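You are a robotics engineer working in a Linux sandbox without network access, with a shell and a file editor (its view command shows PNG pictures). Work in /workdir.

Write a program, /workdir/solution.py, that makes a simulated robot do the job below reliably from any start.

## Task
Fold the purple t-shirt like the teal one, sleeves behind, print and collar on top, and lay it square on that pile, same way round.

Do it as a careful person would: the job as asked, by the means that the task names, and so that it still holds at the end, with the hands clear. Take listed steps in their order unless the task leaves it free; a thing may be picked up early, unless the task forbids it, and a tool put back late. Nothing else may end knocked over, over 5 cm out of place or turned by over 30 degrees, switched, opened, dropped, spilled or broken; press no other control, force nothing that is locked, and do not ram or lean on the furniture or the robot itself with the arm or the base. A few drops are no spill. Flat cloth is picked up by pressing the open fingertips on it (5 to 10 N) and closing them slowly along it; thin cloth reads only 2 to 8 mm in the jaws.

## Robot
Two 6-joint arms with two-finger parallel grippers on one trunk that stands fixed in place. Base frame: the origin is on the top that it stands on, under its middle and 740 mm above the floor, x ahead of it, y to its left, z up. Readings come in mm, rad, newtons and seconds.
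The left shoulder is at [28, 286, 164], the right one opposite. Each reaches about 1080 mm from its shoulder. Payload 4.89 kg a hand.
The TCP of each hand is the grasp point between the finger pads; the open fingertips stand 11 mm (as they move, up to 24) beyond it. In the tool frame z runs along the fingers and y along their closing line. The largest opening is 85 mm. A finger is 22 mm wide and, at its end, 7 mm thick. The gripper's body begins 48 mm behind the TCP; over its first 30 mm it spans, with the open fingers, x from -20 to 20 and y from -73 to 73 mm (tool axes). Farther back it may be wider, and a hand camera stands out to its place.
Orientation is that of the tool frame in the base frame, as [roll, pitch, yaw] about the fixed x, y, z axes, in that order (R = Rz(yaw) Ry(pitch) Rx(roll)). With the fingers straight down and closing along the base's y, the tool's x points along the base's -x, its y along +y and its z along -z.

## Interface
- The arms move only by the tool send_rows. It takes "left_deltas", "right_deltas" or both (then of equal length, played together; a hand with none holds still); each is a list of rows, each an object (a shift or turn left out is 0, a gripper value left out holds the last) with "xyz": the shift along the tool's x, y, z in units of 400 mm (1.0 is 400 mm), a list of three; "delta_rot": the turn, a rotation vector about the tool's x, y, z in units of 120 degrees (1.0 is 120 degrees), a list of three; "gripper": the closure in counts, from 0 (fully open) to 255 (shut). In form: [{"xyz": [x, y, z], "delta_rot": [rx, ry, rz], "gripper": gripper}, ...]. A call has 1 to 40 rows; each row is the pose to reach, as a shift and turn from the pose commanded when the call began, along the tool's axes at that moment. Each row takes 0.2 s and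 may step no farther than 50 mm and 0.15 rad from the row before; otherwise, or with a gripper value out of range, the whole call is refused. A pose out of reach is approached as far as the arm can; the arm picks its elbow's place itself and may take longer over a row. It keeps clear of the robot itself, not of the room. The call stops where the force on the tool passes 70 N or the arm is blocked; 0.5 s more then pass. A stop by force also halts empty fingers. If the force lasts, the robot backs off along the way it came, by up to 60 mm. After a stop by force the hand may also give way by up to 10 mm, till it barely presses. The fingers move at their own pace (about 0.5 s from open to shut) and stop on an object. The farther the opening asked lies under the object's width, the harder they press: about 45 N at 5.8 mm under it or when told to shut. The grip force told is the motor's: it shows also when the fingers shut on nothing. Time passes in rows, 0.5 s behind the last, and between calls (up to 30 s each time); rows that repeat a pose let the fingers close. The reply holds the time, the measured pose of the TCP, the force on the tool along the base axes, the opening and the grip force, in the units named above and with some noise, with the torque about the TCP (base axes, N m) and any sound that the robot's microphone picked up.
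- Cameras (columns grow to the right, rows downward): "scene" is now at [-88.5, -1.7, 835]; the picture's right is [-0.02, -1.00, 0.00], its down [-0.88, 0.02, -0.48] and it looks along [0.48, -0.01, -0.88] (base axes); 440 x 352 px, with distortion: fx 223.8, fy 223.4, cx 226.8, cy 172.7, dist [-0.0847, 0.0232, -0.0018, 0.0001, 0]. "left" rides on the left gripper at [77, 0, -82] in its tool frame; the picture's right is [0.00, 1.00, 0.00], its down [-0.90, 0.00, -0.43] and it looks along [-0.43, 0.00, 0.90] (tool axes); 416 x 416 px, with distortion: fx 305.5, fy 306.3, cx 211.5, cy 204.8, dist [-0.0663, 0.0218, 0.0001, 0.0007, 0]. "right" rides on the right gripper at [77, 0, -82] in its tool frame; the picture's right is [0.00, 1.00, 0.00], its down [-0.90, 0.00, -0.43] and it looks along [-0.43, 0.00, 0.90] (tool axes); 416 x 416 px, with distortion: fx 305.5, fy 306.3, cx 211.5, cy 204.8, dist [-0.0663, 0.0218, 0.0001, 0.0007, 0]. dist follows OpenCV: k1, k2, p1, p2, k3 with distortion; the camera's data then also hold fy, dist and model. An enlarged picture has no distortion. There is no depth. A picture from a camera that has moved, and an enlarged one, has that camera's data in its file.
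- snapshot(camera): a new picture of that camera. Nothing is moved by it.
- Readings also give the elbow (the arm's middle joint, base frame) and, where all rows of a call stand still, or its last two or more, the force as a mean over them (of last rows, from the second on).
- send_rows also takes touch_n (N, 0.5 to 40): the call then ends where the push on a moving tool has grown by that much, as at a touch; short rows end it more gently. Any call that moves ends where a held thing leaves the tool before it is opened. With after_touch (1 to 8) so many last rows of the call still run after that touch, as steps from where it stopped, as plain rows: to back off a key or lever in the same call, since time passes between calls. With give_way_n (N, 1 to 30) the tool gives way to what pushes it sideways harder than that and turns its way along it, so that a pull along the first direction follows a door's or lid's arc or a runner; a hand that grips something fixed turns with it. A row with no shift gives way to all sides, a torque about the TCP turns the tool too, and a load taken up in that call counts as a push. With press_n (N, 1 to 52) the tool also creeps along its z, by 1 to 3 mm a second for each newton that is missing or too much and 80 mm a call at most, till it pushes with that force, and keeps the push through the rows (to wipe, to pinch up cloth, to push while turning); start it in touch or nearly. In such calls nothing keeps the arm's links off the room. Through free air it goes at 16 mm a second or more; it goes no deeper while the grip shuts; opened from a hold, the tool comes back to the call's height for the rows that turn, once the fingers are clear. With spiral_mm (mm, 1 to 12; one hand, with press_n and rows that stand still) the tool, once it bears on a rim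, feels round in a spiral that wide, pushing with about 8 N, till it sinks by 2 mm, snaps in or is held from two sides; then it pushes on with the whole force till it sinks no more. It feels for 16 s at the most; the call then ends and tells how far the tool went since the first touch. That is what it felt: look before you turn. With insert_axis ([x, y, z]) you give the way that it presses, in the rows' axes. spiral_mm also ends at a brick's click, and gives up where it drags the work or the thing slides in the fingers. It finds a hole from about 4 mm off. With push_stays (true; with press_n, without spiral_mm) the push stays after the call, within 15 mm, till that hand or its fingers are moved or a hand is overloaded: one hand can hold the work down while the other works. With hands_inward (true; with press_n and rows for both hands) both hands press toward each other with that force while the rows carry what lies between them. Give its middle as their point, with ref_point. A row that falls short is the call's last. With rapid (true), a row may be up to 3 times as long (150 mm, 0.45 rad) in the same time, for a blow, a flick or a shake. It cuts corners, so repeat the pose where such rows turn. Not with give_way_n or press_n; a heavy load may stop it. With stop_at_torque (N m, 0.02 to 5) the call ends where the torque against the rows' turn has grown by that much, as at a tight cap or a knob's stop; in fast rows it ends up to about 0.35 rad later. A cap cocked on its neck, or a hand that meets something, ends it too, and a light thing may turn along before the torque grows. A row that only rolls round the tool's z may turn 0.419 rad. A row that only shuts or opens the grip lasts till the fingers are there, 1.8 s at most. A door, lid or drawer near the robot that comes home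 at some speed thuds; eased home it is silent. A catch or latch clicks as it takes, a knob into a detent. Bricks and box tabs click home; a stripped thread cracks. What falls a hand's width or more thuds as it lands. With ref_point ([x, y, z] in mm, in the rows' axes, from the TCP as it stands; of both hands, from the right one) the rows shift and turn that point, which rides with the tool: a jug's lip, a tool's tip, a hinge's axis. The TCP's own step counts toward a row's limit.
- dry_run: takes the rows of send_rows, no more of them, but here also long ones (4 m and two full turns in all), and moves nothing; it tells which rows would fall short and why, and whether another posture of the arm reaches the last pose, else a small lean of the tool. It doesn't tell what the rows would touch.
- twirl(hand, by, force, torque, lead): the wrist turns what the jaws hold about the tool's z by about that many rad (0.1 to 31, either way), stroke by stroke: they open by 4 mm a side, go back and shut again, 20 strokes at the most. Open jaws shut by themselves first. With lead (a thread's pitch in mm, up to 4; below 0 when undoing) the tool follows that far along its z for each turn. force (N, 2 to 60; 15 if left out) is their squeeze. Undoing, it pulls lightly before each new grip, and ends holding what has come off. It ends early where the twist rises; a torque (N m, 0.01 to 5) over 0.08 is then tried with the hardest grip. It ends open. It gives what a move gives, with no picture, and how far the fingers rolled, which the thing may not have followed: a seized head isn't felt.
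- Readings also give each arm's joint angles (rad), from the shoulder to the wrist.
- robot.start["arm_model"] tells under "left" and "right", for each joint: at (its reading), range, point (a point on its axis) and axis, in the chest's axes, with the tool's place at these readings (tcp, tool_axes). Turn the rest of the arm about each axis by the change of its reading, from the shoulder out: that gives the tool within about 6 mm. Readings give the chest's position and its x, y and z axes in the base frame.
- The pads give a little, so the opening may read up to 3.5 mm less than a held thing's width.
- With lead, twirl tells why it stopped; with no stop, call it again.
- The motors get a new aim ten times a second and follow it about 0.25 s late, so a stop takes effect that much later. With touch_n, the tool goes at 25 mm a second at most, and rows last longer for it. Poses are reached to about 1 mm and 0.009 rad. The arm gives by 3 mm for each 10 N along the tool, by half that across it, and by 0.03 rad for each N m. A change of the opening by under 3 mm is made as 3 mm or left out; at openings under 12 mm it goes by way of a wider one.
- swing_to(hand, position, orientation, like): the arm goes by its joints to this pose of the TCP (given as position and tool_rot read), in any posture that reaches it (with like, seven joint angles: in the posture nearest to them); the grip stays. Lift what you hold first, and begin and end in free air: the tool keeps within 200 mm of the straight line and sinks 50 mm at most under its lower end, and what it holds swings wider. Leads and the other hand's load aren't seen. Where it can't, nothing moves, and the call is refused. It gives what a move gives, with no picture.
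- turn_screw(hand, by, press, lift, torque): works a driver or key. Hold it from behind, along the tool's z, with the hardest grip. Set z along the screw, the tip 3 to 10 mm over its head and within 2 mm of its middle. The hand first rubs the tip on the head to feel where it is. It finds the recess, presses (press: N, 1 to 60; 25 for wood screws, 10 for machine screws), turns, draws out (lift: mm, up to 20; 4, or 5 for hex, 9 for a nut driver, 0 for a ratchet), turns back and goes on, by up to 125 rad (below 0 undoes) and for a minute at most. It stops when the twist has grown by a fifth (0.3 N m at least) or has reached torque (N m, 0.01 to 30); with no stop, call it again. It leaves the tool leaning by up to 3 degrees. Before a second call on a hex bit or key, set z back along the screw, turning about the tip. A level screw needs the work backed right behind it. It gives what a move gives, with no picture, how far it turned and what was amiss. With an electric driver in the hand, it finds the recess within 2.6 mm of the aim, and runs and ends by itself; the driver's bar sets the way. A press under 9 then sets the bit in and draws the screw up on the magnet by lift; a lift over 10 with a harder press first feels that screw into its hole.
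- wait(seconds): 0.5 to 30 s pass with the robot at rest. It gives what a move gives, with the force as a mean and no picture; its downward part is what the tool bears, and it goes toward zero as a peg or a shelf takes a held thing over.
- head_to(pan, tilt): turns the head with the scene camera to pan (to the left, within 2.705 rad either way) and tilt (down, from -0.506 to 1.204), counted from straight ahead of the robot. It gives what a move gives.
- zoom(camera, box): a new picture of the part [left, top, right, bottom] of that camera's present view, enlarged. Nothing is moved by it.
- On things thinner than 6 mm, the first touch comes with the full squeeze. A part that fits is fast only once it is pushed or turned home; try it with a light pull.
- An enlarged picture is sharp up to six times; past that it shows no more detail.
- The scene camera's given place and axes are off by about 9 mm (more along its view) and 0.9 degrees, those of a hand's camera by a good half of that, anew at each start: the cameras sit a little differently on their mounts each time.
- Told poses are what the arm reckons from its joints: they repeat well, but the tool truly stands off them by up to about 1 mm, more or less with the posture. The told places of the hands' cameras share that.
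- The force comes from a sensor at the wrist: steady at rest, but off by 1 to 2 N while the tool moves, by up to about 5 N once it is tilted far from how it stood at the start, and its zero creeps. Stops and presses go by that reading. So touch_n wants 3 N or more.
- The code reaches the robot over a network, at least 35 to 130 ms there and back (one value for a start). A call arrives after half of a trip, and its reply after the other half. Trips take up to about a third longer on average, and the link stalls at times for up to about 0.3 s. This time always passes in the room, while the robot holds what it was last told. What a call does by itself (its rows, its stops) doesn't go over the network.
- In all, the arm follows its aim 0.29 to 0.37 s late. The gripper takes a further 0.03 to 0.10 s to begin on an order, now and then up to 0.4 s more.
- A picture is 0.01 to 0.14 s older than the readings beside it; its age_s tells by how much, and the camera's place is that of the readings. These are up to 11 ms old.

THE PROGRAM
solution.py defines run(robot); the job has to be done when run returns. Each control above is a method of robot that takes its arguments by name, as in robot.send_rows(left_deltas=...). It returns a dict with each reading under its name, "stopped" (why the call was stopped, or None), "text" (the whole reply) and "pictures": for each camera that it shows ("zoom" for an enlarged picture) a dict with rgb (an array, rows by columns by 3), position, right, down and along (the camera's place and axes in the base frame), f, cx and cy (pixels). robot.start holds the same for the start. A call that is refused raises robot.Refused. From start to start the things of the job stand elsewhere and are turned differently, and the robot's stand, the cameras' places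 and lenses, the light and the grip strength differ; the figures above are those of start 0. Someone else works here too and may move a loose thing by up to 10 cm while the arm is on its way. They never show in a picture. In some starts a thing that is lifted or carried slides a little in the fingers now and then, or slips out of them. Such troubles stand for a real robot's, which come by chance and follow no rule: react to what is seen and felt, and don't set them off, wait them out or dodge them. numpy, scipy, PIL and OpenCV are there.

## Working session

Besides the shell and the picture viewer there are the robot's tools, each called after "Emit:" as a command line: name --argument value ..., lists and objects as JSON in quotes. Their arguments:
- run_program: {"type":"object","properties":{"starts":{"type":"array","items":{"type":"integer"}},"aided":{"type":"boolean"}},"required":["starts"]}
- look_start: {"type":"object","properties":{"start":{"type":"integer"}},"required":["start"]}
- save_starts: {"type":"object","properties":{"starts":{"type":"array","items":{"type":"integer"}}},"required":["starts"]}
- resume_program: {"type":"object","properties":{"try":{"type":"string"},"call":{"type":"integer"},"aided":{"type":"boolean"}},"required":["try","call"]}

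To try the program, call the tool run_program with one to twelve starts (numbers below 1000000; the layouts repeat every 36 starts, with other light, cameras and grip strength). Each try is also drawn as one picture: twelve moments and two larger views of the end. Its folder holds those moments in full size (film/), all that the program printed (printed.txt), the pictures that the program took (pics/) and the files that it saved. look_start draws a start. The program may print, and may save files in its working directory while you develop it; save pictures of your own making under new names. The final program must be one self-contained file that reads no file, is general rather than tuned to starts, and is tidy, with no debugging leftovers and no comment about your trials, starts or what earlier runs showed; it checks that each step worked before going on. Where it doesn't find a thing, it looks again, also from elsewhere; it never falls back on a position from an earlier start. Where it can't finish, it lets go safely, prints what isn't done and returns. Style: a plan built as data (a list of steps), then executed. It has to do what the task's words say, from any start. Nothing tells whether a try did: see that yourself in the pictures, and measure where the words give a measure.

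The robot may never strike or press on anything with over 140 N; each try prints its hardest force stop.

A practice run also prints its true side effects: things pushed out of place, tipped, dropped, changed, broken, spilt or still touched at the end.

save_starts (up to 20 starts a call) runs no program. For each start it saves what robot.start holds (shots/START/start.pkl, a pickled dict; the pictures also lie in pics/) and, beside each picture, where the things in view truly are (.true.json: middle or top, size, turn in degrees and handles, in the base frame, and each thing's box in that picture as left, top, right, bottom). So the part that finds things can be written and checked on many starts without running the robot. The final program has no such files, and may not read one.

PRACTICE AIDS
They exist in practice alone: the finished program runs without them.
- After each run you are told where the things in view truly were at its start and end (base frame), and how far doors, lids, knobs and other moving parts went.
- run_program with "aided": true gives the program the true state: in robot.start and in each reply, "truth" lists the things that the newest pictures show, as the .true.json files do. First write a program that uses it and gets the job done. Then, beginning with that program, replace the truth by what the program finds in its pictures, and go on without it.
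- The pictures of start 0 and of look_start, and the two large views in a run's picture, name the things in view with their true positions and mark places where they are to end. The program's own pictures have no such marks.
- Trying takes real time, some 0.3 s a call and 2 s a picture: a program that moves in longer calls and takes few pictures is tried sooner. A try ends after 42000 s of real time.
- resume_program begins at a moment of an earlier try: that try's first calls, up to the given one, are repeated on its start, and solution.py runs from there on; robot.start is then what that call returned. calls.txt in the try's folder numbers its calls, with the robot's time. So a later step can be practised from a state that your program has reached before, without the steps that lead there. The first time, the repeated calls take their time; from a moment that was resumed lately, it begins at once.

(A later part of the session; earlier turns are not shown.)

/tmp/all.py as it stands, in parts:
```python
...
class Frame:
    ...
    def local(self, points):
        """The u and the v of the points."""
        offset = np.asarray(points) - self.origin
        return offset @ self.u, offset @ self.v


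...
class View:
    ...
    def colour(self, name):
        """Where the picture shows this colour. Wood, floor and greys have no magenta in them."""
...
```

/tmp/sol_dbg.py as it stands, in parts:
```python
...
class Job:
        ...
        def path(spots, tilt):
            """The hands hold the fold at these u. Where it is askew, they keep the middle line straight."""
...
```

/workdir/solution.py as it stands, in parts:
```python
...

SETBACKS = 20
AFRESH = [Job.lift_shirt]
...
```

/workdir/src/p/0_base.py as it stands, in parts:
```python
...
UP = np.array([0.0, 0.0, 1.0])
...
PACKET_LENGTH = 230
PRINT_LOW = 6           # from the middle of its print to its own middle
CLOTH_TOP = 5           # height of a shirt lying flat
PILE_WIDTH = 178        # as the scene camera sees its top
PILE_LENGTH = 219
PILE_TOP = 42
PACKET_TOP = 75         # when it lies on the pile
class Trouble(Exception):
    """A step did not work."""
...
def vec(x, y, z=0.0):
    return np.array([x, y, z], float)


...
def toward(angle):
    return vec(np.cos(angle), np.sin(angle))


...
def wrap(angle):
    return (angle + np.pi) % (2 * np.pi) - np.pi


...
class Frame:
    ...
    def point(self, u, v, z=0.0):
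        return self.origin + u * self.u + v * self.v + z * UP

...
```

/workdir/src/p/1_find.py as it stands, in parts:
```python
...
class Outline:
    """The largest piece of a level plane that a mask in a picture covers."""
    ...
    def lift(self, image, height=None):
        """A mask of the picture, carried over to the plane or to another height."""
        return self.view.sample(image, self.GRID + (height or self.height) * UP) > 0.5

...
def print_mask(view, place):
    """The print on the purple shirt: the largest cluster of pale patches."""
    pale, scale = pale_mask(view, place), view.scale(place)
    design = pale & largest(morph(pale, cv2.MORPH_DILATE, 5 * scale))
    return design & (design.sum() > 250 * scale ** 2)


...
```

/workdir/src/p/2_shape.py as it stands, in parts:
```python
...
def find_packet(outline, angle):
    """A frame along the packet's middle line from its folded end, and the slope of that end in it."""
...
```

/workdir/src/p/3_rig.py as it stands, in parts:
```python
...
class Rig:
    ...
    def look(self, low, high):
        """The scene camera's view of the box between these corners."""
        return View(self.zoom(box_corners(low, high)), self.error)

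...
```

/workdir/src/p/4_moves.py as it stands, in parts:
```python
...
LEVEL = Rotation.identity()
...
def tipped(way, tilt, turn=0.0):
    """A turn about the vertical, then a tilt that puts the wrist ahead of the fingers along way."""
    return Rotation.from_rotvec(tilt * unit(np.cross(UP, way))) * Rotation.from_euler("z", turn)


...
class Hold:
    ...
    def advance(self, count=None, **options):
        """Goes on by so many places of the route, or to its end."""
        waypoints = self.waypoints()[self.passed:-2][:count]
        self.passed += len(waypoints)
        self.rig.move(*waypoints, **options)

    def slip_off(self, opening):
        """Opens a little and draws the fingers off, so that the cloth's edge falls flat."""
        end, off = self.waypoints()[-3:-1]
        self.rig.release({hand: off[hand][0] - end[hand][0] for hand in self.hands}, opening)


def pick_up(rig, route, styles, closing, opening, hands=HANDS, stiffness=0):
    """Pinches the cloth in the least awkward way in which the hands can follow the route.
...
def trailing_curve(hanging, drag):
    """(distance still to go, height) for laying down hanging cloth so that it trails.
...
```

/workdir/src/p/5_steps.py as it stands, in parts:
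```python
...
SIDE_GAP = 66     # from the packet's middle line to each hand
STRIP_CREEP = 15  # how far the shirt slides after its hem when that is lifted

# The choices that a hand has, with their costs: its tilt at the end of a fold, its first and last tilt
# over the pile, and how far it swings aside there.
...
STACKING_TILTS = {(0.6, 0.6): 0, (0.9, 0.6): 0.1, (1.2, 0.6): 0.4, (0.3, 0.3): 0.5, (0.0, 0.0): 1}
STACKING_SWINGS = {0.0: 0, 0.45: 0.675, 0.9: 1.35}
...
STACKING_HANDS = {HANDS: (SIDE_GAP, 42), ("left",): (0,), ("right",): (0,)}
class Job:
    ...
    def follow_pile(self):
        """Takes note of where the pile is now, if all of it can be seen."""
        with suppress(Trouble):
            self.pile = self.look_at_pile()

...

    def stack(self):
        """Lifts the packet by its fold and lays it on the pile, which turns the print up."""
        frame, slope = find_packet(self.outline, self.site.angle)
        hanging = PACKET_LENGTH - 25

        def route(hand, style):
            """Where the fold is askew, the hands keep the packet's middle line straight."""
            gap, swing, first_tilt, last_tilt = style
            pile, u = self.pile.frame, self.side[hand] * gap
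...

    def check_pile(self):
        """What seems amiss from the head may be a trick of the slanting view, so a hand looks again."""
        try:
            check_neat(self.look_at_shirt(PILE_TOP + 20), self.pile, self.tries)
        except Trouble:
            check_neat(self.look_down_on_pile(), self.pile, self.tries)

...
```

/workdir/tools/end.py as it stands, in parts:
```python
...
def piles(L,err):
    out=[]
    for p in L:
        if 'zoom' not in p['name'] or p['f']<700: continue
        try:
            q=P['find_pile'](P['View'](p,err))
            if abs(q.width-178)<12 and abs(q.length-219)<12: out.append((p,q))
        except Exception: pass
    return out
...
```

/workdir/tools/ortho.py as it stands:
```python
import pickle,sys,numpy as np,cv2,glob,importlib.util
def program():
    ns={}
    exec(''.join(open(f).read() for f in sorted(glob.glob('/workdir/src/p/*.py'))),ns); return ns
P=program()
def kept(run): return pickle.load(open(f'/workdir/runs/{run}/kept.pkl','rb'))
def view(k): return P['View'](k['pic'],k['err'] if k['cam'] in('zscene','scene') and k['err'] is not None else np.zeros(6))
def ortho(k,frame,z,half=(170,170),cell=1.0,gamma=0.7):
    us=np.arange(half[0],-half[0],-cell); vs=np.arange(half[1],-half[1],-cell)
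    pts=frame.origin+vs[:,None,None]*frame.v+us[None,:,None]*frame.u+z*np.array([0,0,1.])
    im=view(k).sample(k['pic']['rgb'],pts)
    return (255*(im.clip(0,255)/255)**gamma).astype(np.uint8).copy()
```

```bash
cd /workdir && cat > tools/prn.py <<'E'
import sys,re; sys.path.insert(0,'/workdir/tools')
from ortho import *
R=[]
for run in sys.argv[1].split(','):
  for d in sorted(glob.glob(f'/workdir/runs/{run}_start*')):
    name=d.split('/')[-1]
    try: K=kept(name)
    except Exception: continue
    after=[k for k in K if k['tag']=='check_pile' and k['cam']=='zscene']
    if len(after)<2 or not after[1]['truth']: continue
    k=after[1]; F=P['find_pile'](view([k for k in K if k['tag']=='survey'][-1])).frame
    v=view(k); o=P['Outline'](v,v.colour('purple'),62,'s'); u,vv=F.local(o.rim)
    pts=o.GRID[o.lift(P['print_mask'](v,o.middle),75)]
    if not len(pts): print(name,'no print'); continue
    pu,pv=F.local(pts); nk=F.local(np.array(k['truth']['neck'])); C=np.array([F.local(np.array(q)) for q in k['truth']['corners']])
    R.append((nk[1],pv.mean(),pv.max(),vv.max(),len(pts)*2.25,np.degrees(F.angle)))
    print(name,f"ang {np.degrees(F.angle):.0f} neck {nk[1]:.0f} box v {C[:,1].min():.0f} {C[:,1].max():.0f} | print mean {pv.mean():.0f} max {pv.max():.0f} min {pv.min():.0f} u {pu.mean():.0f} area {len(pts)*2.25:.0f} rim {vv.max():.0f} {vv.min():.0f} | d {nk[1]-pv.mean():.0f} {nk[1]-pv.max():.0f} {nk[1]-vv.max():.0f}")
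R=np.array(R)
for j in (1,2,3): print(j,np.median(R[:,0]-R[:,j]),np.std(R[:,0]-R[:,j]))
E
python3 tools/prn.py 026,027,028,029,031
```

```text
026_start10 ang -157 neck 108 box v -106 93 | print mean 2 max 52 min -37 u 4 area 2938 rim 130 -117 | d 106 55 -22
026_start11 ang 161 neck 89 box v -109 84 | print mean -18 max 33 min -60 u -4 area 2927 rim 103 -123 | d 107 56 -14
026_start17 ang -163 neck 115 box v -116 109 | print mean 8 max 56 min -33 u -2 area 3206 rim 139 -123 | d 107 59 -24
026_start18 ang -31 neck 87 box v -112 100 | print mean -35 max 7 min -73 u 11 area 3020 rim 95 -123 | d 123 80 -8
026_start21 ang -16 neck 92 box v -112 104 | print mean -34 max 12 min -73 u 2 area 2999 rim 100 -121 | d 126 80 -8
026_start22 ang 169 neck 113 box v -110 104 | print mean -1 max 50 min -42 u 7 area 3208 rim 129 -120 | d 114 63 -15
026_start23 ang -165 neck 100 box v -110 87 | print mean -9 max 41 min -50 u 2 area 3206 rim 119 -119 | d 109 59 -19
026_start28 ang 165 neck 112 box v -105 101 | print mean 0 max 49 min -40 u -6 area 3604 rim 125 -120 | d 112 63 -13
026_start29 ang -177 neck 103 box v -105 85 | print mean -10 max 39 min -51 u 0 area 2981 rim 115 -121 | d 113 64 -12
026_start4 ang 167 neck 102 box v -112 90 | print mean -16 max 38 min -53 u 7 area 3244 rim 120 -124 | d 118 64 -18
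026_start8 ang 161 neck 108 box v -108 97 | print mean -7 max 42 min -48 u 15 area 3452 rim 120 -117 | d 114 66 -13
027_start18 ang -30 neck 95 box v -111 94 | print mean -26 max 22 min -67 u 1 area 3416 rim 101 -120 | d 121 73 -6
027_start19 ang 164 neck 115 box v -102 102 | print mean 3 max 54 min -42 u 15 area 3472 rim 128 -119 | d 113 62 -13
027_start36 ang 169 neck 118 box v -112 106 | print mean 4 max 54 min -36 u -3 area 3348 rim 131 -119 | d 113 64 -13
027_start37 ang -160 neck 113 box v -111 117 | print mean 1 max 53 min -42 u 1 area 3375 rim 134 -124 | d 112 60 -21
027_start39 ang -148 neck 112 box v -117 105 | print mean -3 max 49 min -45 u 5 area 3265 rim 128 -126 | d 115 63 -16
027_start41 ang -167 neck 117 box v -115 124 | print mean 5 max 55 min -35 u -8 area 3350 rim 133 -125 | d 112 62 -16
027_start45 ang 171 neck 100 box v -116 107 | print mean -16 max 35 min -58 u -3 area 3357 rim 110 -124 | d 115 65 -11
027_start60 ang -168 neck 104 box v -110 110 | print mean -6 max 46 min -48 u -1 area 3298 rim 122 -123 | d 110 58 -18
027_start61 ang 173 neck 117 box v -112 107 | print mean 9 max 61 min -33 u 6 area 3357 rim 137 -122 | d 108 57 -20
027_start63 ang -155 neck 101 box v -116 98 | print mean -8 max 41 min -50 u 7 area 3125 rim 119 -119 | d 109 60 -18
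027_start67 ang -163 neck 110 box v -106 97 | print mean -1 max 48 min -40 u -1 area 2984 rim 127 -119 | d 111 62 -17
027_start70 ang 173 neck 100 box v -111 93 | print mean -6 max 45 min -48 u 1 area 3488 rim 112 -122 | d 106 55 -12
028_start101 ang -178 neck 115 box v -113 106 | print mean 1 max 51 min -39 u 0 area 3472 rim 132 -120 | d 114 64 -17
028_start50 ang 162 neck 115 box v -105 105 | print mean -0 max 51 min -45 u 15 area 3280 rim 129 -121 | d 115 63 -15
028_start56 ang -180 neck 117 box v -117 106 | print mean -3 max 35 min -40 u 8 area 3033 rim 136 -131 | d 120 82 -18
028_start62 ang 152 neck 116 box v -109 103 | print mean -1 max 49 min -42 u 1 area 3488 rim 114 -118 | d 116 67 2
028_start66 ang 151 neck 95 box v -114 95 | print mean -26 max 17 min -65 u 0 area 3053 rim 108 -121 | d 122 78 -13
028_start74 ang -161 neck 117 box v -116 121 | print mean -3 max 47 min -46 u 2 area 3490 rim 123 -124 | d 120 70 -6
028_start79 ang 174 neck 119 box v -112 129 | print mean 9 max 62 min -35 u 21 area 3665 rim 135 -121 | d 110 57 -15
028_start84 ang 163 neck 113 box v -103 110 | print mean -4 max 48 min -46 u -17 area 3578 rim 125 -116 | d 117 65 -13
028_start87 ang 178 neck 98 box v -111 105 | print mean -13 max 35 min -52 u -4 area 3348 rim 108 -134 | d 111 63 -11
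028_start90 ang -31 neck 109 box v -109 96 | print mean -15 max 29 min -57 u 16 area 3105 rim 111 -126 | d 124 80 -3
028_start93 ang -16 neck 100 box v -104 97 | print mean -15 max 34 min -60 u -5 area 3499 rim 103 -122 | d 115 66 -3
029_start108 ang 169 neck 118 box v -115 116 | print mean 11 max 61 min -31 u -3 area 3550 rim 139 -124 | d 108 57 -21
029_start110 ang -161 neck 116 box v -116 127 | print mean -6 max 32 min -46 u -0 area 3026 rim 128 -127 | d 122 84 -12
029_start112 ang 168 neck 103 box v -117 100 | print mean -8 max 43 min -49 u 11 area 3242 rim 125 -128 | d 111 59 -23
029_start114 ang 160 neck 121 box v -112 133 | print mean 5 max 55 min -38 u -3 area 3377 rim 134 -120 | d 116 66 -13
029_start115 ang 175 neck 106 box v -116 114 | print mean -7 max 43 min -47 u 6 area 3224 rim 118 -131 | d 113 63 -12
029_start117 ang 171 neck 115 box v -112 115 | print mean 2 max 52 min -38 u 7 area 3413 rim 129 -118 | d 113 63 -15
029_start120 ang 163 neck 104 box v -109 103 | print mean -7 max 44 min -46 u -13 area 3177 rim 119 -119 | d 111 59 -15
029_start121 ang -174 neck 114 box v -105 119 | print mean 0 max 51 min -42 u 1 area 3206 rim 128 -114 | d 114 63 -14
029_start123 ang 178 neck 72 box v -129 83 | print mean -40 max 10 min -80 u 7 area 3492 rim 86 -138 | d 112 61 -15
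029_start129 ang -17 neck 107 box v -110 117 | print mean -11 max 38 min -54 u -9 area 3422 rim 106 -121 | d 118 69 1
029_start137 ang -178 neck 102 box v -111 106 | print mean -11 max 39 min -54 u 5 area 3510 rim 109 -122 | d 113 63 -7
031_start101 no print
031_start84 ang 163 neck 124 box v -105 117 | print mean 8 max 59 min -35 u 6 area 3596 rim 136 -119 | d 116 66 -11
031_start85 ang -174 neck 115 box v -107 124 | print mean 3 max 56 min -39 u 0 area 3854 rim 131 -119 | d 112 59 -16
031_start86 ang 162 neck 120 box v -109 115 | print mean 8 max 59 min -36 u 6 area 3422 rim 137 -118 | d 112 60 -17
031_start88 ang -153 neck 101 box v -107 101 | print mean -4 max 46 min -42 u -4 area 2990 rim 125 -122 | d 105 55 -24
031_start89 ang -165 neck 121 box v -117 111 | print mean 6 max 57 min -35 u 7 area 3312 rim 143 -115 | d 116 64 -21
031_start91 ang 164 neck 95 box v -109 84 | print mean -19 max 31 min -58 u 0 area 3341 rim 108 -123 | d 114 64 -14
031_start92 ang 180 neck 114 box v -109 107 | print mean 6 max 58 min -34 u 4 area 3298 rim 138 -122 | d 107 55 -24
1 113.21554888044975 4.79844688665663
2 63.15171905274417 7.0528530155876705
3 -14.324286430766591 5.941692424374308
```

```bash
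cd /workdir && cp -r src/p src/p_old11 && cat tools/ed.py && python3 - <<'E'
import re
p='src/p/5_steps.py'; s=open(p).read()
s=s.replace('''STRIP_CREEP = 15  # how far the shirt slides after its hem when that is lifted
''','''STRIP_CREEP = 15  # how far the shirt slides after its hem when that is lifted
STOP_SHORT = 15   # how far from their goal the hands stop on the pile, for a look at the packet
''')
old=s[s.index('    def stack(self):'):s.index('    def check_pile(self):')]
new='''    def sight_last_pull(self):
        """How far the packet is still to be drawn. A long one shares its excess between its two ends."""
        frame = self.pile.frame
        view = self.rig.look(frame.origin - vec(170, 170), frame.origin + vec(170, 170, PACKET_TOP))
        with suppress(Trouble):
            outline = Outline(view, view.colour("purple"), PACKET_TOP, "purple shirt")
            design = outline.GRID[outline.lift(print_mask(view, frame.origin))]
            if len(design) * outline.CELL ** 2 > 0.75 * PRINT_AREA:
                excess = frame.local(design.mean(0))[1] + PRINT_LOW - STOP_SHORT
                return np.clip(STOP_SHORT + 0.55 * excess, 0, STOP_SHORT + 8)
        return STOP_SHORT

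    def stack(self):
        """Lifts the packet by its fold and lays it on the pile, which turns the print up."""
        frame, slope = find_packet(self.outline, self.site.angle)
        hanging, pull = PACKET_LENGTH - 25, STOP_SHORT
        curve = [(hanging + 30, hanging + 50)] + trailing_curve(hanging, 25)[1:]

        def route(hand, style):
            """Where the fold is askew, the hands keep the packet's middle line straight."""
            gap, swing, first_tilt, last_tilt = style
            pile, u = self.pile.frame, self.side[hand] * gap
            lifting = (11 + slope * u, 12), (50, 130 - slope * u), (110, hanging + 115 - slope * u)
            track = [(frame.point(u, v, z), LEVEL) for v, z in lifting]
            for ahead, height in curve + [(-pull, 0)]:
                share = min(height / hanging, 1)
                tilt = last_tilt + share * (first_tilt - last_tilt)
                v = PACKET_LENGTH / 2 - hanging + STOP_SHORT + ahead - 20 * (tilt - last_tilt)
                along = slope * (pile.v - share * (pile.v + UP)) - pile.u
                aside = -np.sign(pile.origin[1]) * swing * min(share / 0.3, 1)
                track.append((pile.point(0, v, PILE_TOP + 12 + height) + u * along,
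                              tipped(toward(pile.angle + np.pi + aside), tilt,
                                     wrap(pile.angle + np.pi - frame.angle) + aside)))
            return track

        for hands, gaps in STACKING_HANDS.items():
            styles = {(gap, swing, *tilts):
                      STACKING_TILTS[tilts] + (SIDE_GAP - gap) / 12 + STACKING_SWINGS[swing]
                      for tilts, gap, swing in itertools.product(STACKING_TILTS, gaps, STACKING_SWINGS)}
            with suppress(OutOfReach):
                hold = pick_up(self.rig, route, styles, frame.angle, 46, hands, stiffness=7)
                break
        else:
            raise Trouble("the hands cannot take the packet to the pile")
        hold.advance(2, rest=1)
        self.follow_pile()
        hold.advance(1, step=40, rest=3)
        hold.advance(len(curve) - 1, step=30)
        pull = self.sight_last_pull()
        hold.advance(step=15)
        hold.slip_off(28)

'''
s=s.replace(old,new); open(p,'w').write(s)
p='src/p/0_base.py'; s=open(p).read()
s=s.replace('''PRINT_LOW = 6           # from the middle of its print to its own middle
''','''PRINT_LOW = 6           # from the middle of its print to its own middle
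PRINT_AREA = 3300
''')
open(p,'w').write(s)
E
awk 'length>110' src/p/*.py; cat tools/mock.py | head -120
```

```text
def sub(f,a,b,n=1):
    p='/workdir/src/p/'+f; s=open(p).read(); assert s.count(a)>=1,(f,a[:60]); open(p,'w').write(s.replace(a,b) if n==0 else s.replace(a,b,n))
def cut(f,a,b,new):
    p='/workdir/src/p/'+f; s=open(p).read(); i=s.index(a); j=s.index(b,i) if b else len(s); open(p,'w').write(s[:i]+new+s[j:])
"""Kinematics-only stand-in for the robot with drawn pictures: flags rows that break limits."""
import sys,pickle,json,copy,os,numpy as np,cv2
from scipy.spatial.transform import Rotation as Rot
sys.path.insert(0,'/workdir/tools')
D={}; src=open('/workdir/src/dev.py').read(); os.makedirs('/tmp/mk',exist_ok=True); os.chdir('/tmp/mk'); exec(src,D)
Chain,V,HANDS=D['Chain'],D['V'],D['HANDS']
PILES={0:(256,260,77),1:(305,244,109),2:(125,217,106),3:(292,219,121),4:(259,283,76),5:(287,246,102),6:(216,180,69),7:(222,130,80),8:(283,285,70),9:(240,256,79),10:(286,277,112),11:(265,300,70),12:(207,218,71),13:(205,220,93),14:(314,315,70),15:(200,218,85),16:(303,352,116),17:(319,313,105),18:(269,-278,-121),19:(294,344,73),20:(421,305,89),21:(250,-232,-107),22:(285,262,77),23:(273,276,104),24:(307,328,100),25:(299,276,82),26:(297,379,60),27:(326,311,113),28:(250,330,70),29:(241,245,91),30:(208,208,61),31:(302,304,106),32:(40,216,93),33:(324,418,88),34:(318,381,82),35:(230,201,74)}
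EDGE=[550,562,448,486,634,546,484,460,630,564,610,570,444,462,620,390,508,512,648,504,600,646,605,586,546,600,494,564,484,405,505,540,350,490,564,510]
HALF=[(156,0),(156,240),(183,235),(230,302),(132,395),(52,430)]
class Mock:
    class Refused(Exception): pass
    def __init__(s,n,g):
        s.n=n; s.g=g
        s.start=pickle.load(open(f'/workdir/shots/{n}/start.pkl','rb'))
        s.start['truth']=json.load(open(f'/workdir/shots/{n}/pics/000_scene.true.json'))
        s.C={h:Chain(s.start['arm_model'][h],V(0,0,164)) for h in HANDS}
        s.q={h:s.C[h].at.copy() for h in HANDS}; s.st=copy.deepcopy(s.start); s.t=0; s.w={h:85 for h in HANDS}
        s.pose={h:(np.array(s.st[h+'_position']),Rot.from_euler('xyz',s.st[h+'_tool_rot'])) for h in HANDS}
        t=0.97; s.head=dict(position=V(-90,0,835),right=V(0,-1,0),down=V(-np.sin(t),0,-np.cos(t)),along=V(np.cos(t),0,-np.sin(t)),f=224,cx=220,cy=176,rgb=np.zeros((352,440,3),np.uint8))
    def rep(s,**k):
        for h in HANDS:
            s.st[h+'_position']=list(s.pose[h][0].round(1)); s.st[h+'_tool_rot']=list(s.pose[h][1].as_euler('xyz')); s.st[h+'_width']=max(4.0,s.w[h])
        s.st['clock']=round(s.t,1); s.st['text']=''; s.st['stopped']=None
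        return {**s.st,**k}
    def play(s,k,dry):
        bad=[]; n=0
        for h in HANDS:
            L=k.get(h+'_deltas')
            if not L: continue
            p0,r0=s.pose[h]; pp,rp=p0,r0; n=len(L); assert n<=40; q0=s.q[h]
            for i,row in enumerate(L):
                p=p0+r0.apply(np.array(row['xyz'])*400); r=r0*Rot.from_rotvec(np.array(row['delta_rot'])*np.radians(120))
                if not dry and (np.linalg.norm(p-pp)>50.01 or (rp.inv()*r).magnitude()>0.1501): bad.append(('STEP',h,i))
                q=s.C[h].ik(p,r,q0)
                if q is None: bad.append(('IK',h,i,p.round())); break
                if ((q<s.C[h].lim[:,0]+.02)|(q>s.C[h].lim[:,1]-.02)).any(): bad.append(('LIM',h,i,p.round(),q.round(2)))
                if not dry and np.abs(q-q0).max()>0.6: bad.append(('FAST',h,i,p.round(),(q-q0).round(2)))
                if not dry and 'gripper' in row: assert 0<=row['gripper']<=255; s.w[h]=85*(1-row['gripper']/255)
                q0=q; pp,rp=p,r
            if not dry: s.pose[h]=(p,r); s.q[h]=q0
        return bad,n
    def send_rows(s,**k):
        bad,n=s.play(k,False)
        if bad: print('!!',s.n,s.spy().tag,bad[:2])
        s.t+=0.2*n+0.65
        return s.rep()
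    def dry_run(s,**k):
        bad,_=s.play(k,True); return dict(text='\n'.join(h+' hand would fall short '+str([b for b in bad if b[1]==h][0]) for h in HANDS if any(b[1]==h for b in bad)) if bad else 'every row is in reach',stopped=None)
    def spy(s): return s.g['SPY'][0]
    def draw(s,p):
        g=s.g; v=g['View'](p); im=np.zeros((352,440,3),np.uint8); im[:]=(150,125,105); F=g['Frame']
        def poly(P,c): cv2.fillPoly(im,[(v.pixel(np.array(P))*16).clip(-1e5,1e5).astype(np.int32)],c,cv2.LINE_AA,4)
        def rect(f,u0,u1,v0,v1,z,c): poly([f.point(u0,v0,z),f.point(u1,v0,z),f.point(u1,v1,z),f.point(u0,v1,z)],c)
        rect(F(V(0,0,0),0),-650,650,-150,EDGE[s.n],0,(135,92,60))
        x,y,a=PILES[s.n]; P=F(V(x,y,0),np.radians(a+90)); rect(P,-88,88,-109,109,34,(60,110,110)); rect(P,-30,30,-60,20,42,(190,185,170)); rect(P,-7,7,20,45,42,(180,140,50))
        tag=s.spy().tag; job=s.spy().job; pu=(85,58,100); S=job.site
        lo=0; dr=max(S.point(0,436)[0]-job.edge+20,0) if S else 0
        def shape(c0,c1,lo):
            poly([S.point(np.clip(u,c0,c1),max(w,lo),5) for u,w in HALF+[(-u,w) for u,w in HALF[::-1]]],pu)
        def hull(P,c): cv2.fillConvexPoly(im,cv2.convexHull(v.pixel(np.array(P)).clip(-1e4,1e4).round().astype(np.int32)),c)
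        if tag=='check_hem': h=min(job.edge-42,470); y=np.clip(S.point(0,200)[1],-70,70); rect(F(V(0,y,0),0),-152,152,*((150,h) if S.v[0]>0 else (330,610)),5,pu)
        elif tag=='fold_hem': rect(S,-92,92,200-dr,436-dr,5,pu)
        elif tag in('check_face','check_spread','fold_left'): shape(-300,300,lo)
        elif tag in('check_left','fold_right'): shape(*((-300,92) if job.side['left']>0 else (-92,300)),lo)
        elif tag=='check_strip': shape(-92,92,lo)
        elif tag=='check_packet': rect(S,-92,92,205-dr,430-dr,12,pu)
        elif tag=='check_pile': rect(P,-92,92,-112,112,52,pu); rect(P,-12,12,-60,20,62,(190,185,170))
        elif tag=='take_sleeves':
            H=job.rig.position(job.holder); k=g['SIDE'][job.holder]
            hull([H+V(a,b,c) for a in(-45,45) for b in(-45,45) for c in(-100,-380)]+[H+V(20,-55*k,-465)],pu); hull([H+V(a,b-k*10,c) for a in(-10,10) for b in(-10,10) for c in(-180,-230)],(190,185,170))
        elif tag=='lift_shirt' and job.lie is not None: shape(-300,300,lo)
        elif tag in('survey','lift_shirt'):
            t=[t for t in (s.start['truth']['things'] if isinstance(s.start['truth'],dict) else s.start['truth']) if 'purple' in t['name']][0]
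            c=np.array(t['centre']); n=np.array(t['neck'])-c; f=F(c,np.arctan2(n[1],n[0])-np.arctan2(-55,25))
            poly([f.point(u,w,3) for u,w in((122,57),(98,-10),(100,-50),(60,-90),(-20,-100),(-80,-70),(-110,-25),(-90,50),(0,110),(50,110),(80,73))],pu)
        for h in HANDS:
            if tag=='calibrate':
                for lo,hi in (((-11,-7,-14),(11,7,24)),((-11,-13,-30),(11,13,6)),((-20,-50,-110),(20,50,-30))):
                    cv2.fillConvexPoly(im,cv2.convexHull(v.pixel(s.pose[h][0]+s.pose[h][1].apply(g['box_corners'](lo,hi))).round().astype(np.int32)),(50,50,50))
        return {**p,'rgb':im}
    def snapshot(s,camera):
        c=s.head
        if camera!='scene':
            p,r=s.pose[camera]; c=dict(position=p+r.apply([77,0,-82]),right=r.apply([0,1,0]),down=r.apply([-.9,0,-.43]),along=r.apply([-.43,0,.9]),f=260,cx=220,cy=176)
        return s.rep(pictures={camera:s.draw(c)})
    def zoom(s,camera,box):
        assert box[2]>box[0] and box[3]>box[1]
        k=min(440/(box[2]-box[0]),352/(box[3]-box[1])); p=dict(s.head)
        p['f']=224*k; p['cx']=220+(220-(box[0]+box[2])/2)*k; p['cy']=176+(176-(box[1]+box[3])/2)*k
        return s.rep(pictures={'zoom':s.draw(p)})
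    def __getattr__(s,a): return lambda **k: s.rep()
if __name__=='__main__':
    for n in sys.argv[1:]:
        g={'__name__':'sol'}; exec(open('/workdir/solution.py').read(),g); g['MOCK']=True; g['MOCK_START']=int(n); m=Mock(int(n),g); g['run'](m); print(n,'t',round(m.t))
```

```bash
cd /workdir && sed -i "s/elif tag=='check_pile': rect/elif tag in('check_pile','stack') and (tag=='check_pile' or job.rig.position('left')[2]<120): rect/" tools/mock.py && tools/mk.sh h3 && tools/mockall.sh 0 2 7 15 18 21 29 32 33 && tools/mk.sh final && sed -i 's/^SETBACKS = 20/SETBACKS = 3/' solution.py && grep -n "^SETBACKS" solution.py && cp solution.py src/final_033.py
```

```text
1599 solution.py
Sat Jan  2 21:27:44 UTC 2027
Could not see it lie square, print up: forced. The purple t-shirt lies folded on the pile. 0 t 255 dry 2
The purple t-shirt lies folded on the pile. 2 t 135 dry 1
The purple t-shirt lies folded on the pile. 7 t 133 dry 1
The purple t-shirt lies folded on the pile. 15 t 135 dry 0
Could not see it lie square, print up: forced. The purple t-shirt lies folded on the pile. 18 t 251 dry 0
Could not see it lie square, print up: forced. The purple t-shirt lies folded on the pile. 21 t 251 dry 0
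The purple t-shirt lies folded on the pile. 29 t 135 dry 0
The purple t-shirt lies folded on the pile. 32 t 135 dry 0
The purple t-shirt lies folded on the pile. 33 t 134 dry 3
1519 solution.py
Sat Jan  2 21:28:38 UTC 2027
1476:SETBACKS = 3
```

Emit:
run_program --starts '[195,176,173,198,199,192,168,169,170,171,172,174]'

```text
start 195: the program ran to its end; ended at 194 s after 168 calls; force stops 0; side effects: none; picture: runs/033_start195/film.png
truly, at the start (base frame, mm): purple t-shirt middle [229.0, -34.0, 24.0], its own corners (two of the hem, then the upper outer ends) [[259.0, -28.0, 1.0], [237.0, -15.0, 1.0], [179.0, -56.0, 1.0], [248.0, 46.0, 7.0]], the middle of its top edge [227.0, -95.0, 10.0], 23% lying open
truly, at the end (base frame, mm): purple t-shirt middle [214.0, 229.0, 57.0], its own corners (two of the hem, then the upper outer ends) [[122.0, 196.0, 46.0], [101.0, 300.0, 48.0], [231.0, 286.0, 51.0], [204.0, 255.0, 47.0]], the middle of its top edge [100.0, 219.0, 50.0], 26% lying open
The purple t-shirt lies folded on the pile.

start 176: the program ran to its end; ended at 275 s after 168 calls; force stops 0; side effects: none; picture: runs/033_start176/film.png
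truly, at the start (base frame, mm): purple t-shirt middle [179.0, -66.0, 24.0], its own corners (two of the hem, then the upper outer ends) [[206.0, -53.0, 1.0], [182.0, -46.0, 1.0], [136.0, -99.0, 1.0], [178.0, 16.0, 7.0]], the middle of its top edge [191.0, -126.0, 10.0], 23% lying open
truly, at the end (base frame, mm): purple t-shirt middle [225.0, -92.0, 7.0], its own corners (two of the hem, then the upper outer ends) [[162.0, 84.0, 2.0], [192.0, -208.0, 6.0], [225.0, -260.0, 1.0], [319.0, 80.0, 6.0]], the middle of its top edge [363.0, -118.0, -42.0], 61% lying open
Could not see both sides folded: the sides are not folded in.
Could not see the hem lie flat: the hem does not lie flat.
Could not see the hem lie flat: the hem does not lie flat.
Could not see it lie spread: the shirt does not lie spread out.
Not done: see it lie spread; fold in the left side; see the left side folded; fold in the right side; see both sides folded; fold up the hem; see the packet's size; lay it on the pile; see it lie square, print up.

start 173: the program ran to its end; ended at 425 s after 256 calls; force stops 0; side effects: none; picture: runs/033_start173/film.png
truly, at the start (base frame, mm): purple t-shirt middle [156.0, -90.0, 24.0], its own corners (two of the hem, then the upper outer ends) [[185.0, -80.0, 1.0], [162.0, -70.0, 1.0], [110.0, -118.0, 1.0], [164.0, -8.0, 7.0]], the middle of its top edge [162.0, -151.0, 10.0], 23% lying open; folded teal t-shirt middle [241.0, 245.0, 31.0], turned 91.0 degrees; folded yellow t-shirt middle [243.0, 242.0, 10.0], turned 89.0 degrees
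truly, at the end (base frame, mm): purple t-shirt middle [184.0, -38.0, 17.0], its own corners (two of the hem, then the upper outer ends) [[346.0, -137.0, 2.0], [227.0, 99.0, 6.0], [158.0, 163.0, 50.0], [205.0, -259.0, 7.0]], the middle of its top edge [169.0, -13.0, 13.0], 42% lying open
Could not see it lie square, print up: the shirt is not folded square.
Could not see the hem lie flat: the hem does not lie flat.
Could not see the hem lie flat: the shirt has no straight end.
Could not see the hem lie flat: the shirt has no straight end.
Not done: see the hem lie flat; lay it on its face; see it lie face down; see it lie spread; fold in the left side; see the left side folded; fold in the right side; see both sides folded; fold up the hem; see the packet's size; lay it on the pile; see it lie square, print up.

start 198: the program ran to its end; ended at 273 s after 161 calls; force stops 0; side effects: none; picture: runs/033_start198/film.png
truly, at the start (base frame, mm): purple t-shirt middle [121.0, 156.0, 24.0], its own corners (two of the hem, then the upper outer ends) [[97.0, 137.0, 1.0], [122.0, 135.0, 1.0], [157.0, 197.0, 1.0], [140.0, 75.0, 7.0]], the middle of its top edge [96.0, 211.0, 10.0], 23% lying open; folded teal t-shirt middle [269.0, -278.0, 31.0], turned -121.0 degrees; folded yellow t-shirt middle [267.0, -269.0, 10.0], turned -123.0 degrees
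truly, at the end (base frame, mm): purple t-shirt middle [259.0, -269.0, 56.0], its own corners (two of the hem, then the upper outer ends) [[361.0, -287.0, 51.0], [309.0, -373.0, 49.0], [283.0, -267.0, 54.0], [269.0, -321.0, 62.0]], the middle of its top edge [364.0, -319.0, 44.0], 29% lying open
Could not see the hem lie flat: the hem does not lie flat.
The purple t-shirt lies folded on the pile.

start 199: the program ran to its end; ended at 170 s after 144 calls; force stops 0; side effects: none; picture: runs/033_start199/film.png
truly, at the start (base frame, mm): purple t-shirt middle [271.0, 21.0, 24.0], its own corners (two of the hem, then the upper outer ends) [[300.0, 29.0, 1.0], [278.0, 41.0, 1.0], [222.0, -3.0, 1.0], [285.0, 103.0, 7.0]], the middle of its top edge [272.0, -39.0, 10.0], 24% lying open; folded teal t-shirt middle [294.0, 344.0, 31.0], turned 73.0 degrees; folded yellow t-shirt middle [296.0, 340.0, 10.0], turned 70.0 degrees
truly, at the end (base frame, mm): purple t-shirt middle [300.0, 340.0, 57.0], its own corners (two of the hem, then the upper outer ends) [[206.0, 319.0, 44.0], [231.0, 412.0, 60.0], [253.0, 340.0, 60.0], [294.0, 384.0, 48.0]], the middle of its top edge [187.0, 378.0, 43.0], 29% lying open
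The purple t-shirt lies folded on the pile.

start 192: the program ran to its end; ended at 431 s after 282 calls; force stops 0; side effects: none; picture: runs/033_start192/film.png
truly, at the start (base frame, mm): purple t-shirt middle [270.0, -157.0, 24.0], its own corners (two of the hem, then the upper outer ends) [[299.0, -148.0, 1.0], [276.0, -137.0, 1.0], [222.0, -182.0, 1.0], [282.0, -75.0, 7.0]], the middle of its top edge [272.0, -217.0, 10.0], 23% lying open
truly, at the end (base frame, mm): purple t-shirt middle [180.0, -69.0, 19.0], its own corners (two of the hem, then the upper outer ends) [[168.0, -260.0, 1.0], [158.0, -262.0, 16.0], [221.0, -48.0, 1.0], [232.0, 18.0, 1.0]], the middle of its top edge [177.0, 107.0, 59.0], 28% lying open
Could not see it lie square, print up: the shirt is not folded square.
Could not see the hem lie flat: the shirt has no straight end.
Could not see the hem lie flat: the hem does not lie flat.
Could not see the hem lie flat: the hem does not lie flat.
Not done: see the hem lie flat; lay it on its face; see it lie face down; see it lie spread; fold in the left side; see the left side folded; fold in the right side; see both sides folded; fold up the hem; see the packet's size; lay it on the pile; see it lie square, print up.

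start 168: the program ran to its end; ended at 174 s after 103 calls; force stops 0; side effects: none; picture: runs/033_start168/film.png
truly, at the start (base frame, mm): purple t-shirt middle [387.0, -93.0, 24.0], its own corners (two of the hem, then the upper outer ends) [[416.0, -81.0, 1.0], [392.0, -72.0, 1.0], [342.0, -122.0, 1.0], [392.0, -10.0, 7.0]], the middle of its top edge [395.0, -153.0, 10.0], 23% lying open; folded teal t-shirt middle [307.0, 328.0, 31.0], turned 100.0 degrees; folded yellow t-shirt middle [307.0, 319.0, 10.0], turned 97.0 degrees
truly, at the end (base frame, mm): purple t-shirt middle [318.0, 329.0, 56.0], its own corners (two of the hem, then the upper outer ends) [[240.0, 245.0, 45.0], [248.0, 367.0, 50.0], [311.0, 307.0, 51.0], [281.0, 371.0, 57.0]], the middle of its top edge [192.0, 309.0, 42.0], 31% lying open
The purple t-shirt lies folded on the pile.

start 169: the program ran to its end; ended at 168 s after 104 calls; force stops 0; side effects: none; picture: runs/033_start169/film.png
truly, at the start (base frame, mm): purple t-shirt middle [420.0, -76.0, 24.0], its own corners (two of the hem, then the upper outer ends) [[444.0, -57.0, 1.0], [419.0, -55.0, 1.0], [384.0, -117.0, 1.0], [401.0, 5.0, 7.0]], the middle of its top edge [444.0, -131.0, 10.0], 24% lying open; folded teal t-shirt middle [299.0, 276.0, 31.0], turned 82.0 degrees; folded yellow t-shirt middle [301.0, 279.0, 10.0], turned 80.0 degrees
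truly, at the end (base frame, mm): purple t-shirt middle [308.0, 273.0, 57.0], its own corners (two of the hem, then the upper outer ends) [[212.0, 227.0, 47.0], [254.0, 315.0, 48.0], [241.0, 249.0, 53.0], [279.0, 322.0, 52.0]], the middle of its top edge [179.0, 290.0, 37.0], 30% lying open; folded teal t-shirt middle [299.0, 276.0, 31.0], turned 82.0 degrees
The purple t-shirt lies folded on the pile.

start 170: the program ran to its end; ended at 190 s after 107 calls; force stops 0; side effects: none; picture: runs/033_start170/film.png
truly, at the start (base frame, mm): purple t-shirt middle [260.0, 73.0, 24.0], its own corners (two of the hem, then the upper outer ends) [[290.0, 77.0, 1.0], [269.0, 91.0, 1.0], [208.0, 55.0, 1.0], [285.0, 151.0, 7.0]], the middle of its top edge [253.0, 13.0, 10.0], 23% lying open; folded teal t-shirt middle [297.0, 379.0, 31.0], turned 60.0 degrees; folded yellow t-shirt middle [299.0, 370.0, 10.0], turned 58.0 degrees
truly, at the end (base frame, mm): purple t-shirt middle [305.0, 374.0, 57.0], its own corners (two of the hem, then the upper outer ends) [[211.0, 373.0, 44.0], [256.0, 456.0, 66.0], [254.0, 390.0, 64.0], [295.0, 430.0, 61.0]], the middle of its top edge [197.0, 430.0, 43.0], 29% lying open
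The purple t-shirt lies folded on the pile.

start 171: the program ran to its end; ended at 179 s after 114 calls; force stops 0; side effects: none; picture: runs/033_start171/film.png
truly, at the start (base frame, mm): purple t-shirt middle [297.0, -31.0, 24.0], its own corners (two of the hem, then the upper outer ends) [[326.0, -21.0, 1.0], [302.0, -11.0, 1.0], [251.0, -60.0, 1.0], [303.0, 51.0, 7.0]], the middle of its top edge [304.0, -92.0, 10.0], 24% lying open; folded teal t-shirt middle [326.0, 311.0, 31.0], turned 113.0 degrees; folded yellow t-shirt middle [329.0, 309.0, 10.0], turned 111.0 degrees
truly, at the end (base frame, mm): purple t-shirt middle [338.0, 311.0, 58.0], its own corners (two of the hem, then the upper outer ends) [[279.0, 248.0, 44.0], [248.0, 339.0, 43.0], [321.0, 264.0, 57.0], [286.0, 339.0, 61.0]], the middle of its top edge [224.0, 258.0, 43.0], 29% lying open; folded teal t-shirt middle [327.0, 311.0, 31.0], turned 113.0 degrees
The purple t-shirt lies folded on the pile.

start 172: the program ran to its end; ended at 179 s after 115 calls; force stops 0; side effects: none; picture: runs/033_start172/film.png
truly, at the start (base frame, mm): purple t-shirt middle [302.0, 11.0, 24.0], its own corners (two of the hem, then the upper outer ends) [[332.0, 8.0, 1.0], [316.0, 27.0, 1.0], [248.0, 6.0, 1.0], [344.0, 82.0, 7.0]], the middle of its top edge [281.0, -46.0, 10.0], 23% lying open
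truly, at the end (base frame, mm): purple t-shirt middle [272.0, 275.0, 56.0], its own corners (two of the hem, then the upper outer ends) [[171.0, 253.0, 49.0], [200.0, 349.0, 52.0], [228.0, 258.0, 52.0], [252.0, 315.0, 46.0]], the middle of its top edge [158.0, 316.0, 43.0], 28% lying open
The purple t-shirt lies folded on the pile.

start 174: the program ran to its end; ended at 194 s after 130 calls; force stops 0; side effects: none; picture: runs/033_start174/film.png
truly, at the start (base frame, mm): purple t-shirt middle [246.0, -111.0, 24.0], its own corners (two of the hem, then the upper outer ends) [[275.0, -104.0, 1.0], [253.0, -92.0, 1.0], [197.0, -136.0, 1.0], [260.0, -30.0, 7.0]], the middle of its top edge [246.0, -172.0, 10.0], 24% lying open
truly, at the end (base frame, mm): purple t-shirt middle [214.0, 198.0, 56.0], its own corners (two of the hem, then the upper outer ends) [[95.0, 181.0, 43.0], [166.0, 308.0, 44.0], [168.0, 202.0, 61.0], [194.0, 244.0, 55.0]], the middle of its top edge [98.0, 237.0, 43.0], 29% lying open
The purple t-shirt lies folded on the pile.
```

```bash
cd /workdir && python3 tools/stk.py 033
```

```text
168 edge 550 site 0 pile [305. 327.] fold at [294. -28.] slope -0.01 L0 225 W0 186 | top 20 bottom 3 L 252 shift 8 side 8
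169 edge 598 site -4 pile [298. 275.] fold at [337. -70.] slope -0.02 L0 217 W0 178 | top 21 bottom -0 L 250 shift 11 side 7
170 edge 500 site 0 pile [298. 378.] fold at [268. -25.] slope 0.02 L0 221 W0 203 | top 6 bottom -3 L 232 shift 5 side 4
171 edge 548 site 0 pile [325. 307.] fold at [304. -50.] slope -0.04 L0 209 W0 181 | top 19 bottom -3 L 245 shift 11 side 5
172 edge 498 site -8 pile [259. 279.] fold at [253. -49.] slope -0.04 L0 208 W0 182 | top 3 bottom -3 L 229 shift 3 side 6
173 edge 400 site 0 pile [241. 243.] fold at [182. -83.] slope 0.13 L0 219 W0 193 | top 12 bottom 2 L 243 shift 5 side 9
174 edge 498 site -16 pile [209. 205.] fold at [263. -95.] slope -0.03 L0 216 W0 184 | top 14 bottom -2 L 241 shift 8 side 13Traceback (most recent call last):
  File "/workdir/tools/stk.py", line 9, in <module>
    n=d.split('start')[-1]; L=pics(d); err=error(L); Q=piles(L[:20],err); F=Q[0][1].frame
                                                                            ~^^^
IndexError: list index out of range
```

View /workdir/view/b.png

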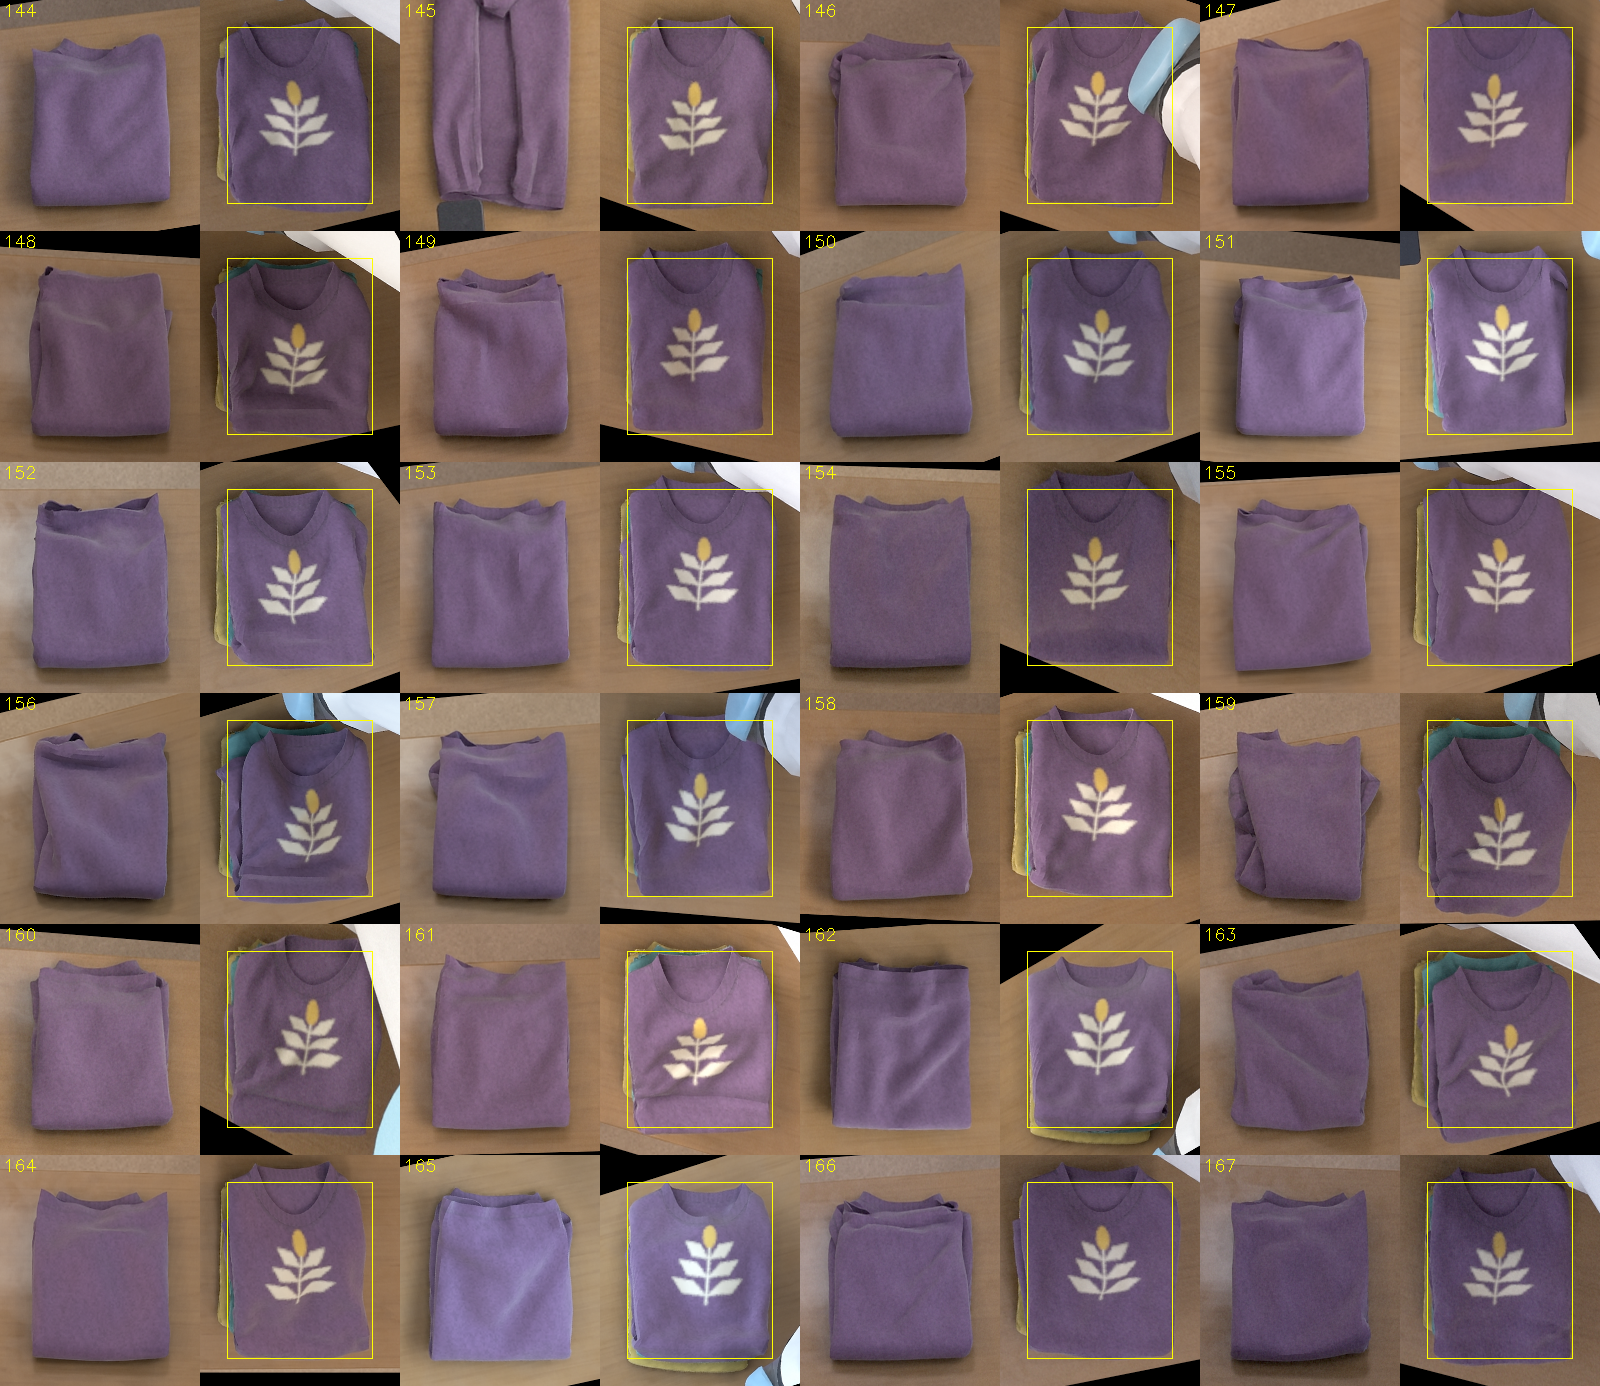

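```bash
cd /workdir && sed -i "s/Q=piles(L\[:20\],err); F=Q\[0\]\[1\].frame/Q=piles(L[:30],err)\n    if not Q: print(n,'no pile'); continue\n    F=Q[0][1].frame/" tools/stk.py && sed -i "s/p\['f'\]<700/p['f']<480/" tools/end.py && python3 tools/stk.py 033
```

```text
168 edge 550 site 0 pile [305. 327.] fold at [294. -28.] slope -0.01 L0 225 W0 186 | top 20 bottom 3 L 252 shift 8 side 8
169 edge 598 site -4 pile [298. 275.] fold at [337. -70.] slope -0.02 L0 217 W0 178 | top 21 bottom -0 L 250 shift 11 side 7
170 edge 500 site 0 pile [298. 378.] fold at [268. -25.] slope 0.02 L0 221 W0 203 | top 6 bottom -3 L 232 shift 5 side 4
171 edge 548 site 0 pile [325. 307.] fold at [304. -50.] slope -0.04 L0 209 W0 181 | top 19 bottom -3 L 245 shift 11 side 5
172 edge 498 site -8 pile [259. 279.] fold at [253. -49.] slope -0.04 L0 208 W0 182 | top 3 bottom -3 L 229 shift 3 side 6
173 edge 400 site 0 pile [241. 243.] fold at [182. -83.] slope 0.13 L0 219 W0 193 | top 12 bottom 2 L 243 shift 5 side 9
174 edge 498 site -16 pile [209. 205.] fold at [263. -95.] slope -0.03 L0 216 W0 184 | top 14 bottom -2 L 241 shift 8 side 13
176 none
192 edge 450 site -12 pile [208. 217.] fold at [254. -65.] slope 0.02 L0 215 W0 180 | top 16 bottom -3 L 243 shift 10 side 16
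195 edge 396 site 0 pile [208. 235.] fold at [172. -71.] slope 0.05 L0 221 W0 183 | top 2 bottom -13 L 218 shift 7 side 8
198 edge 642 site 168 pile [ 263. -271.] fold at [378. 108.] slope 0.02 L0 216 W0 189 | top -9 bottom -0 L 220 shift -4 side 3
199 edge 498 site -8 pile [294. 341.] fold at [263. -59.] slope -0.01 L0 214 W0 184 | top 10 bottom -7 L 232 shift 8 side 8
```

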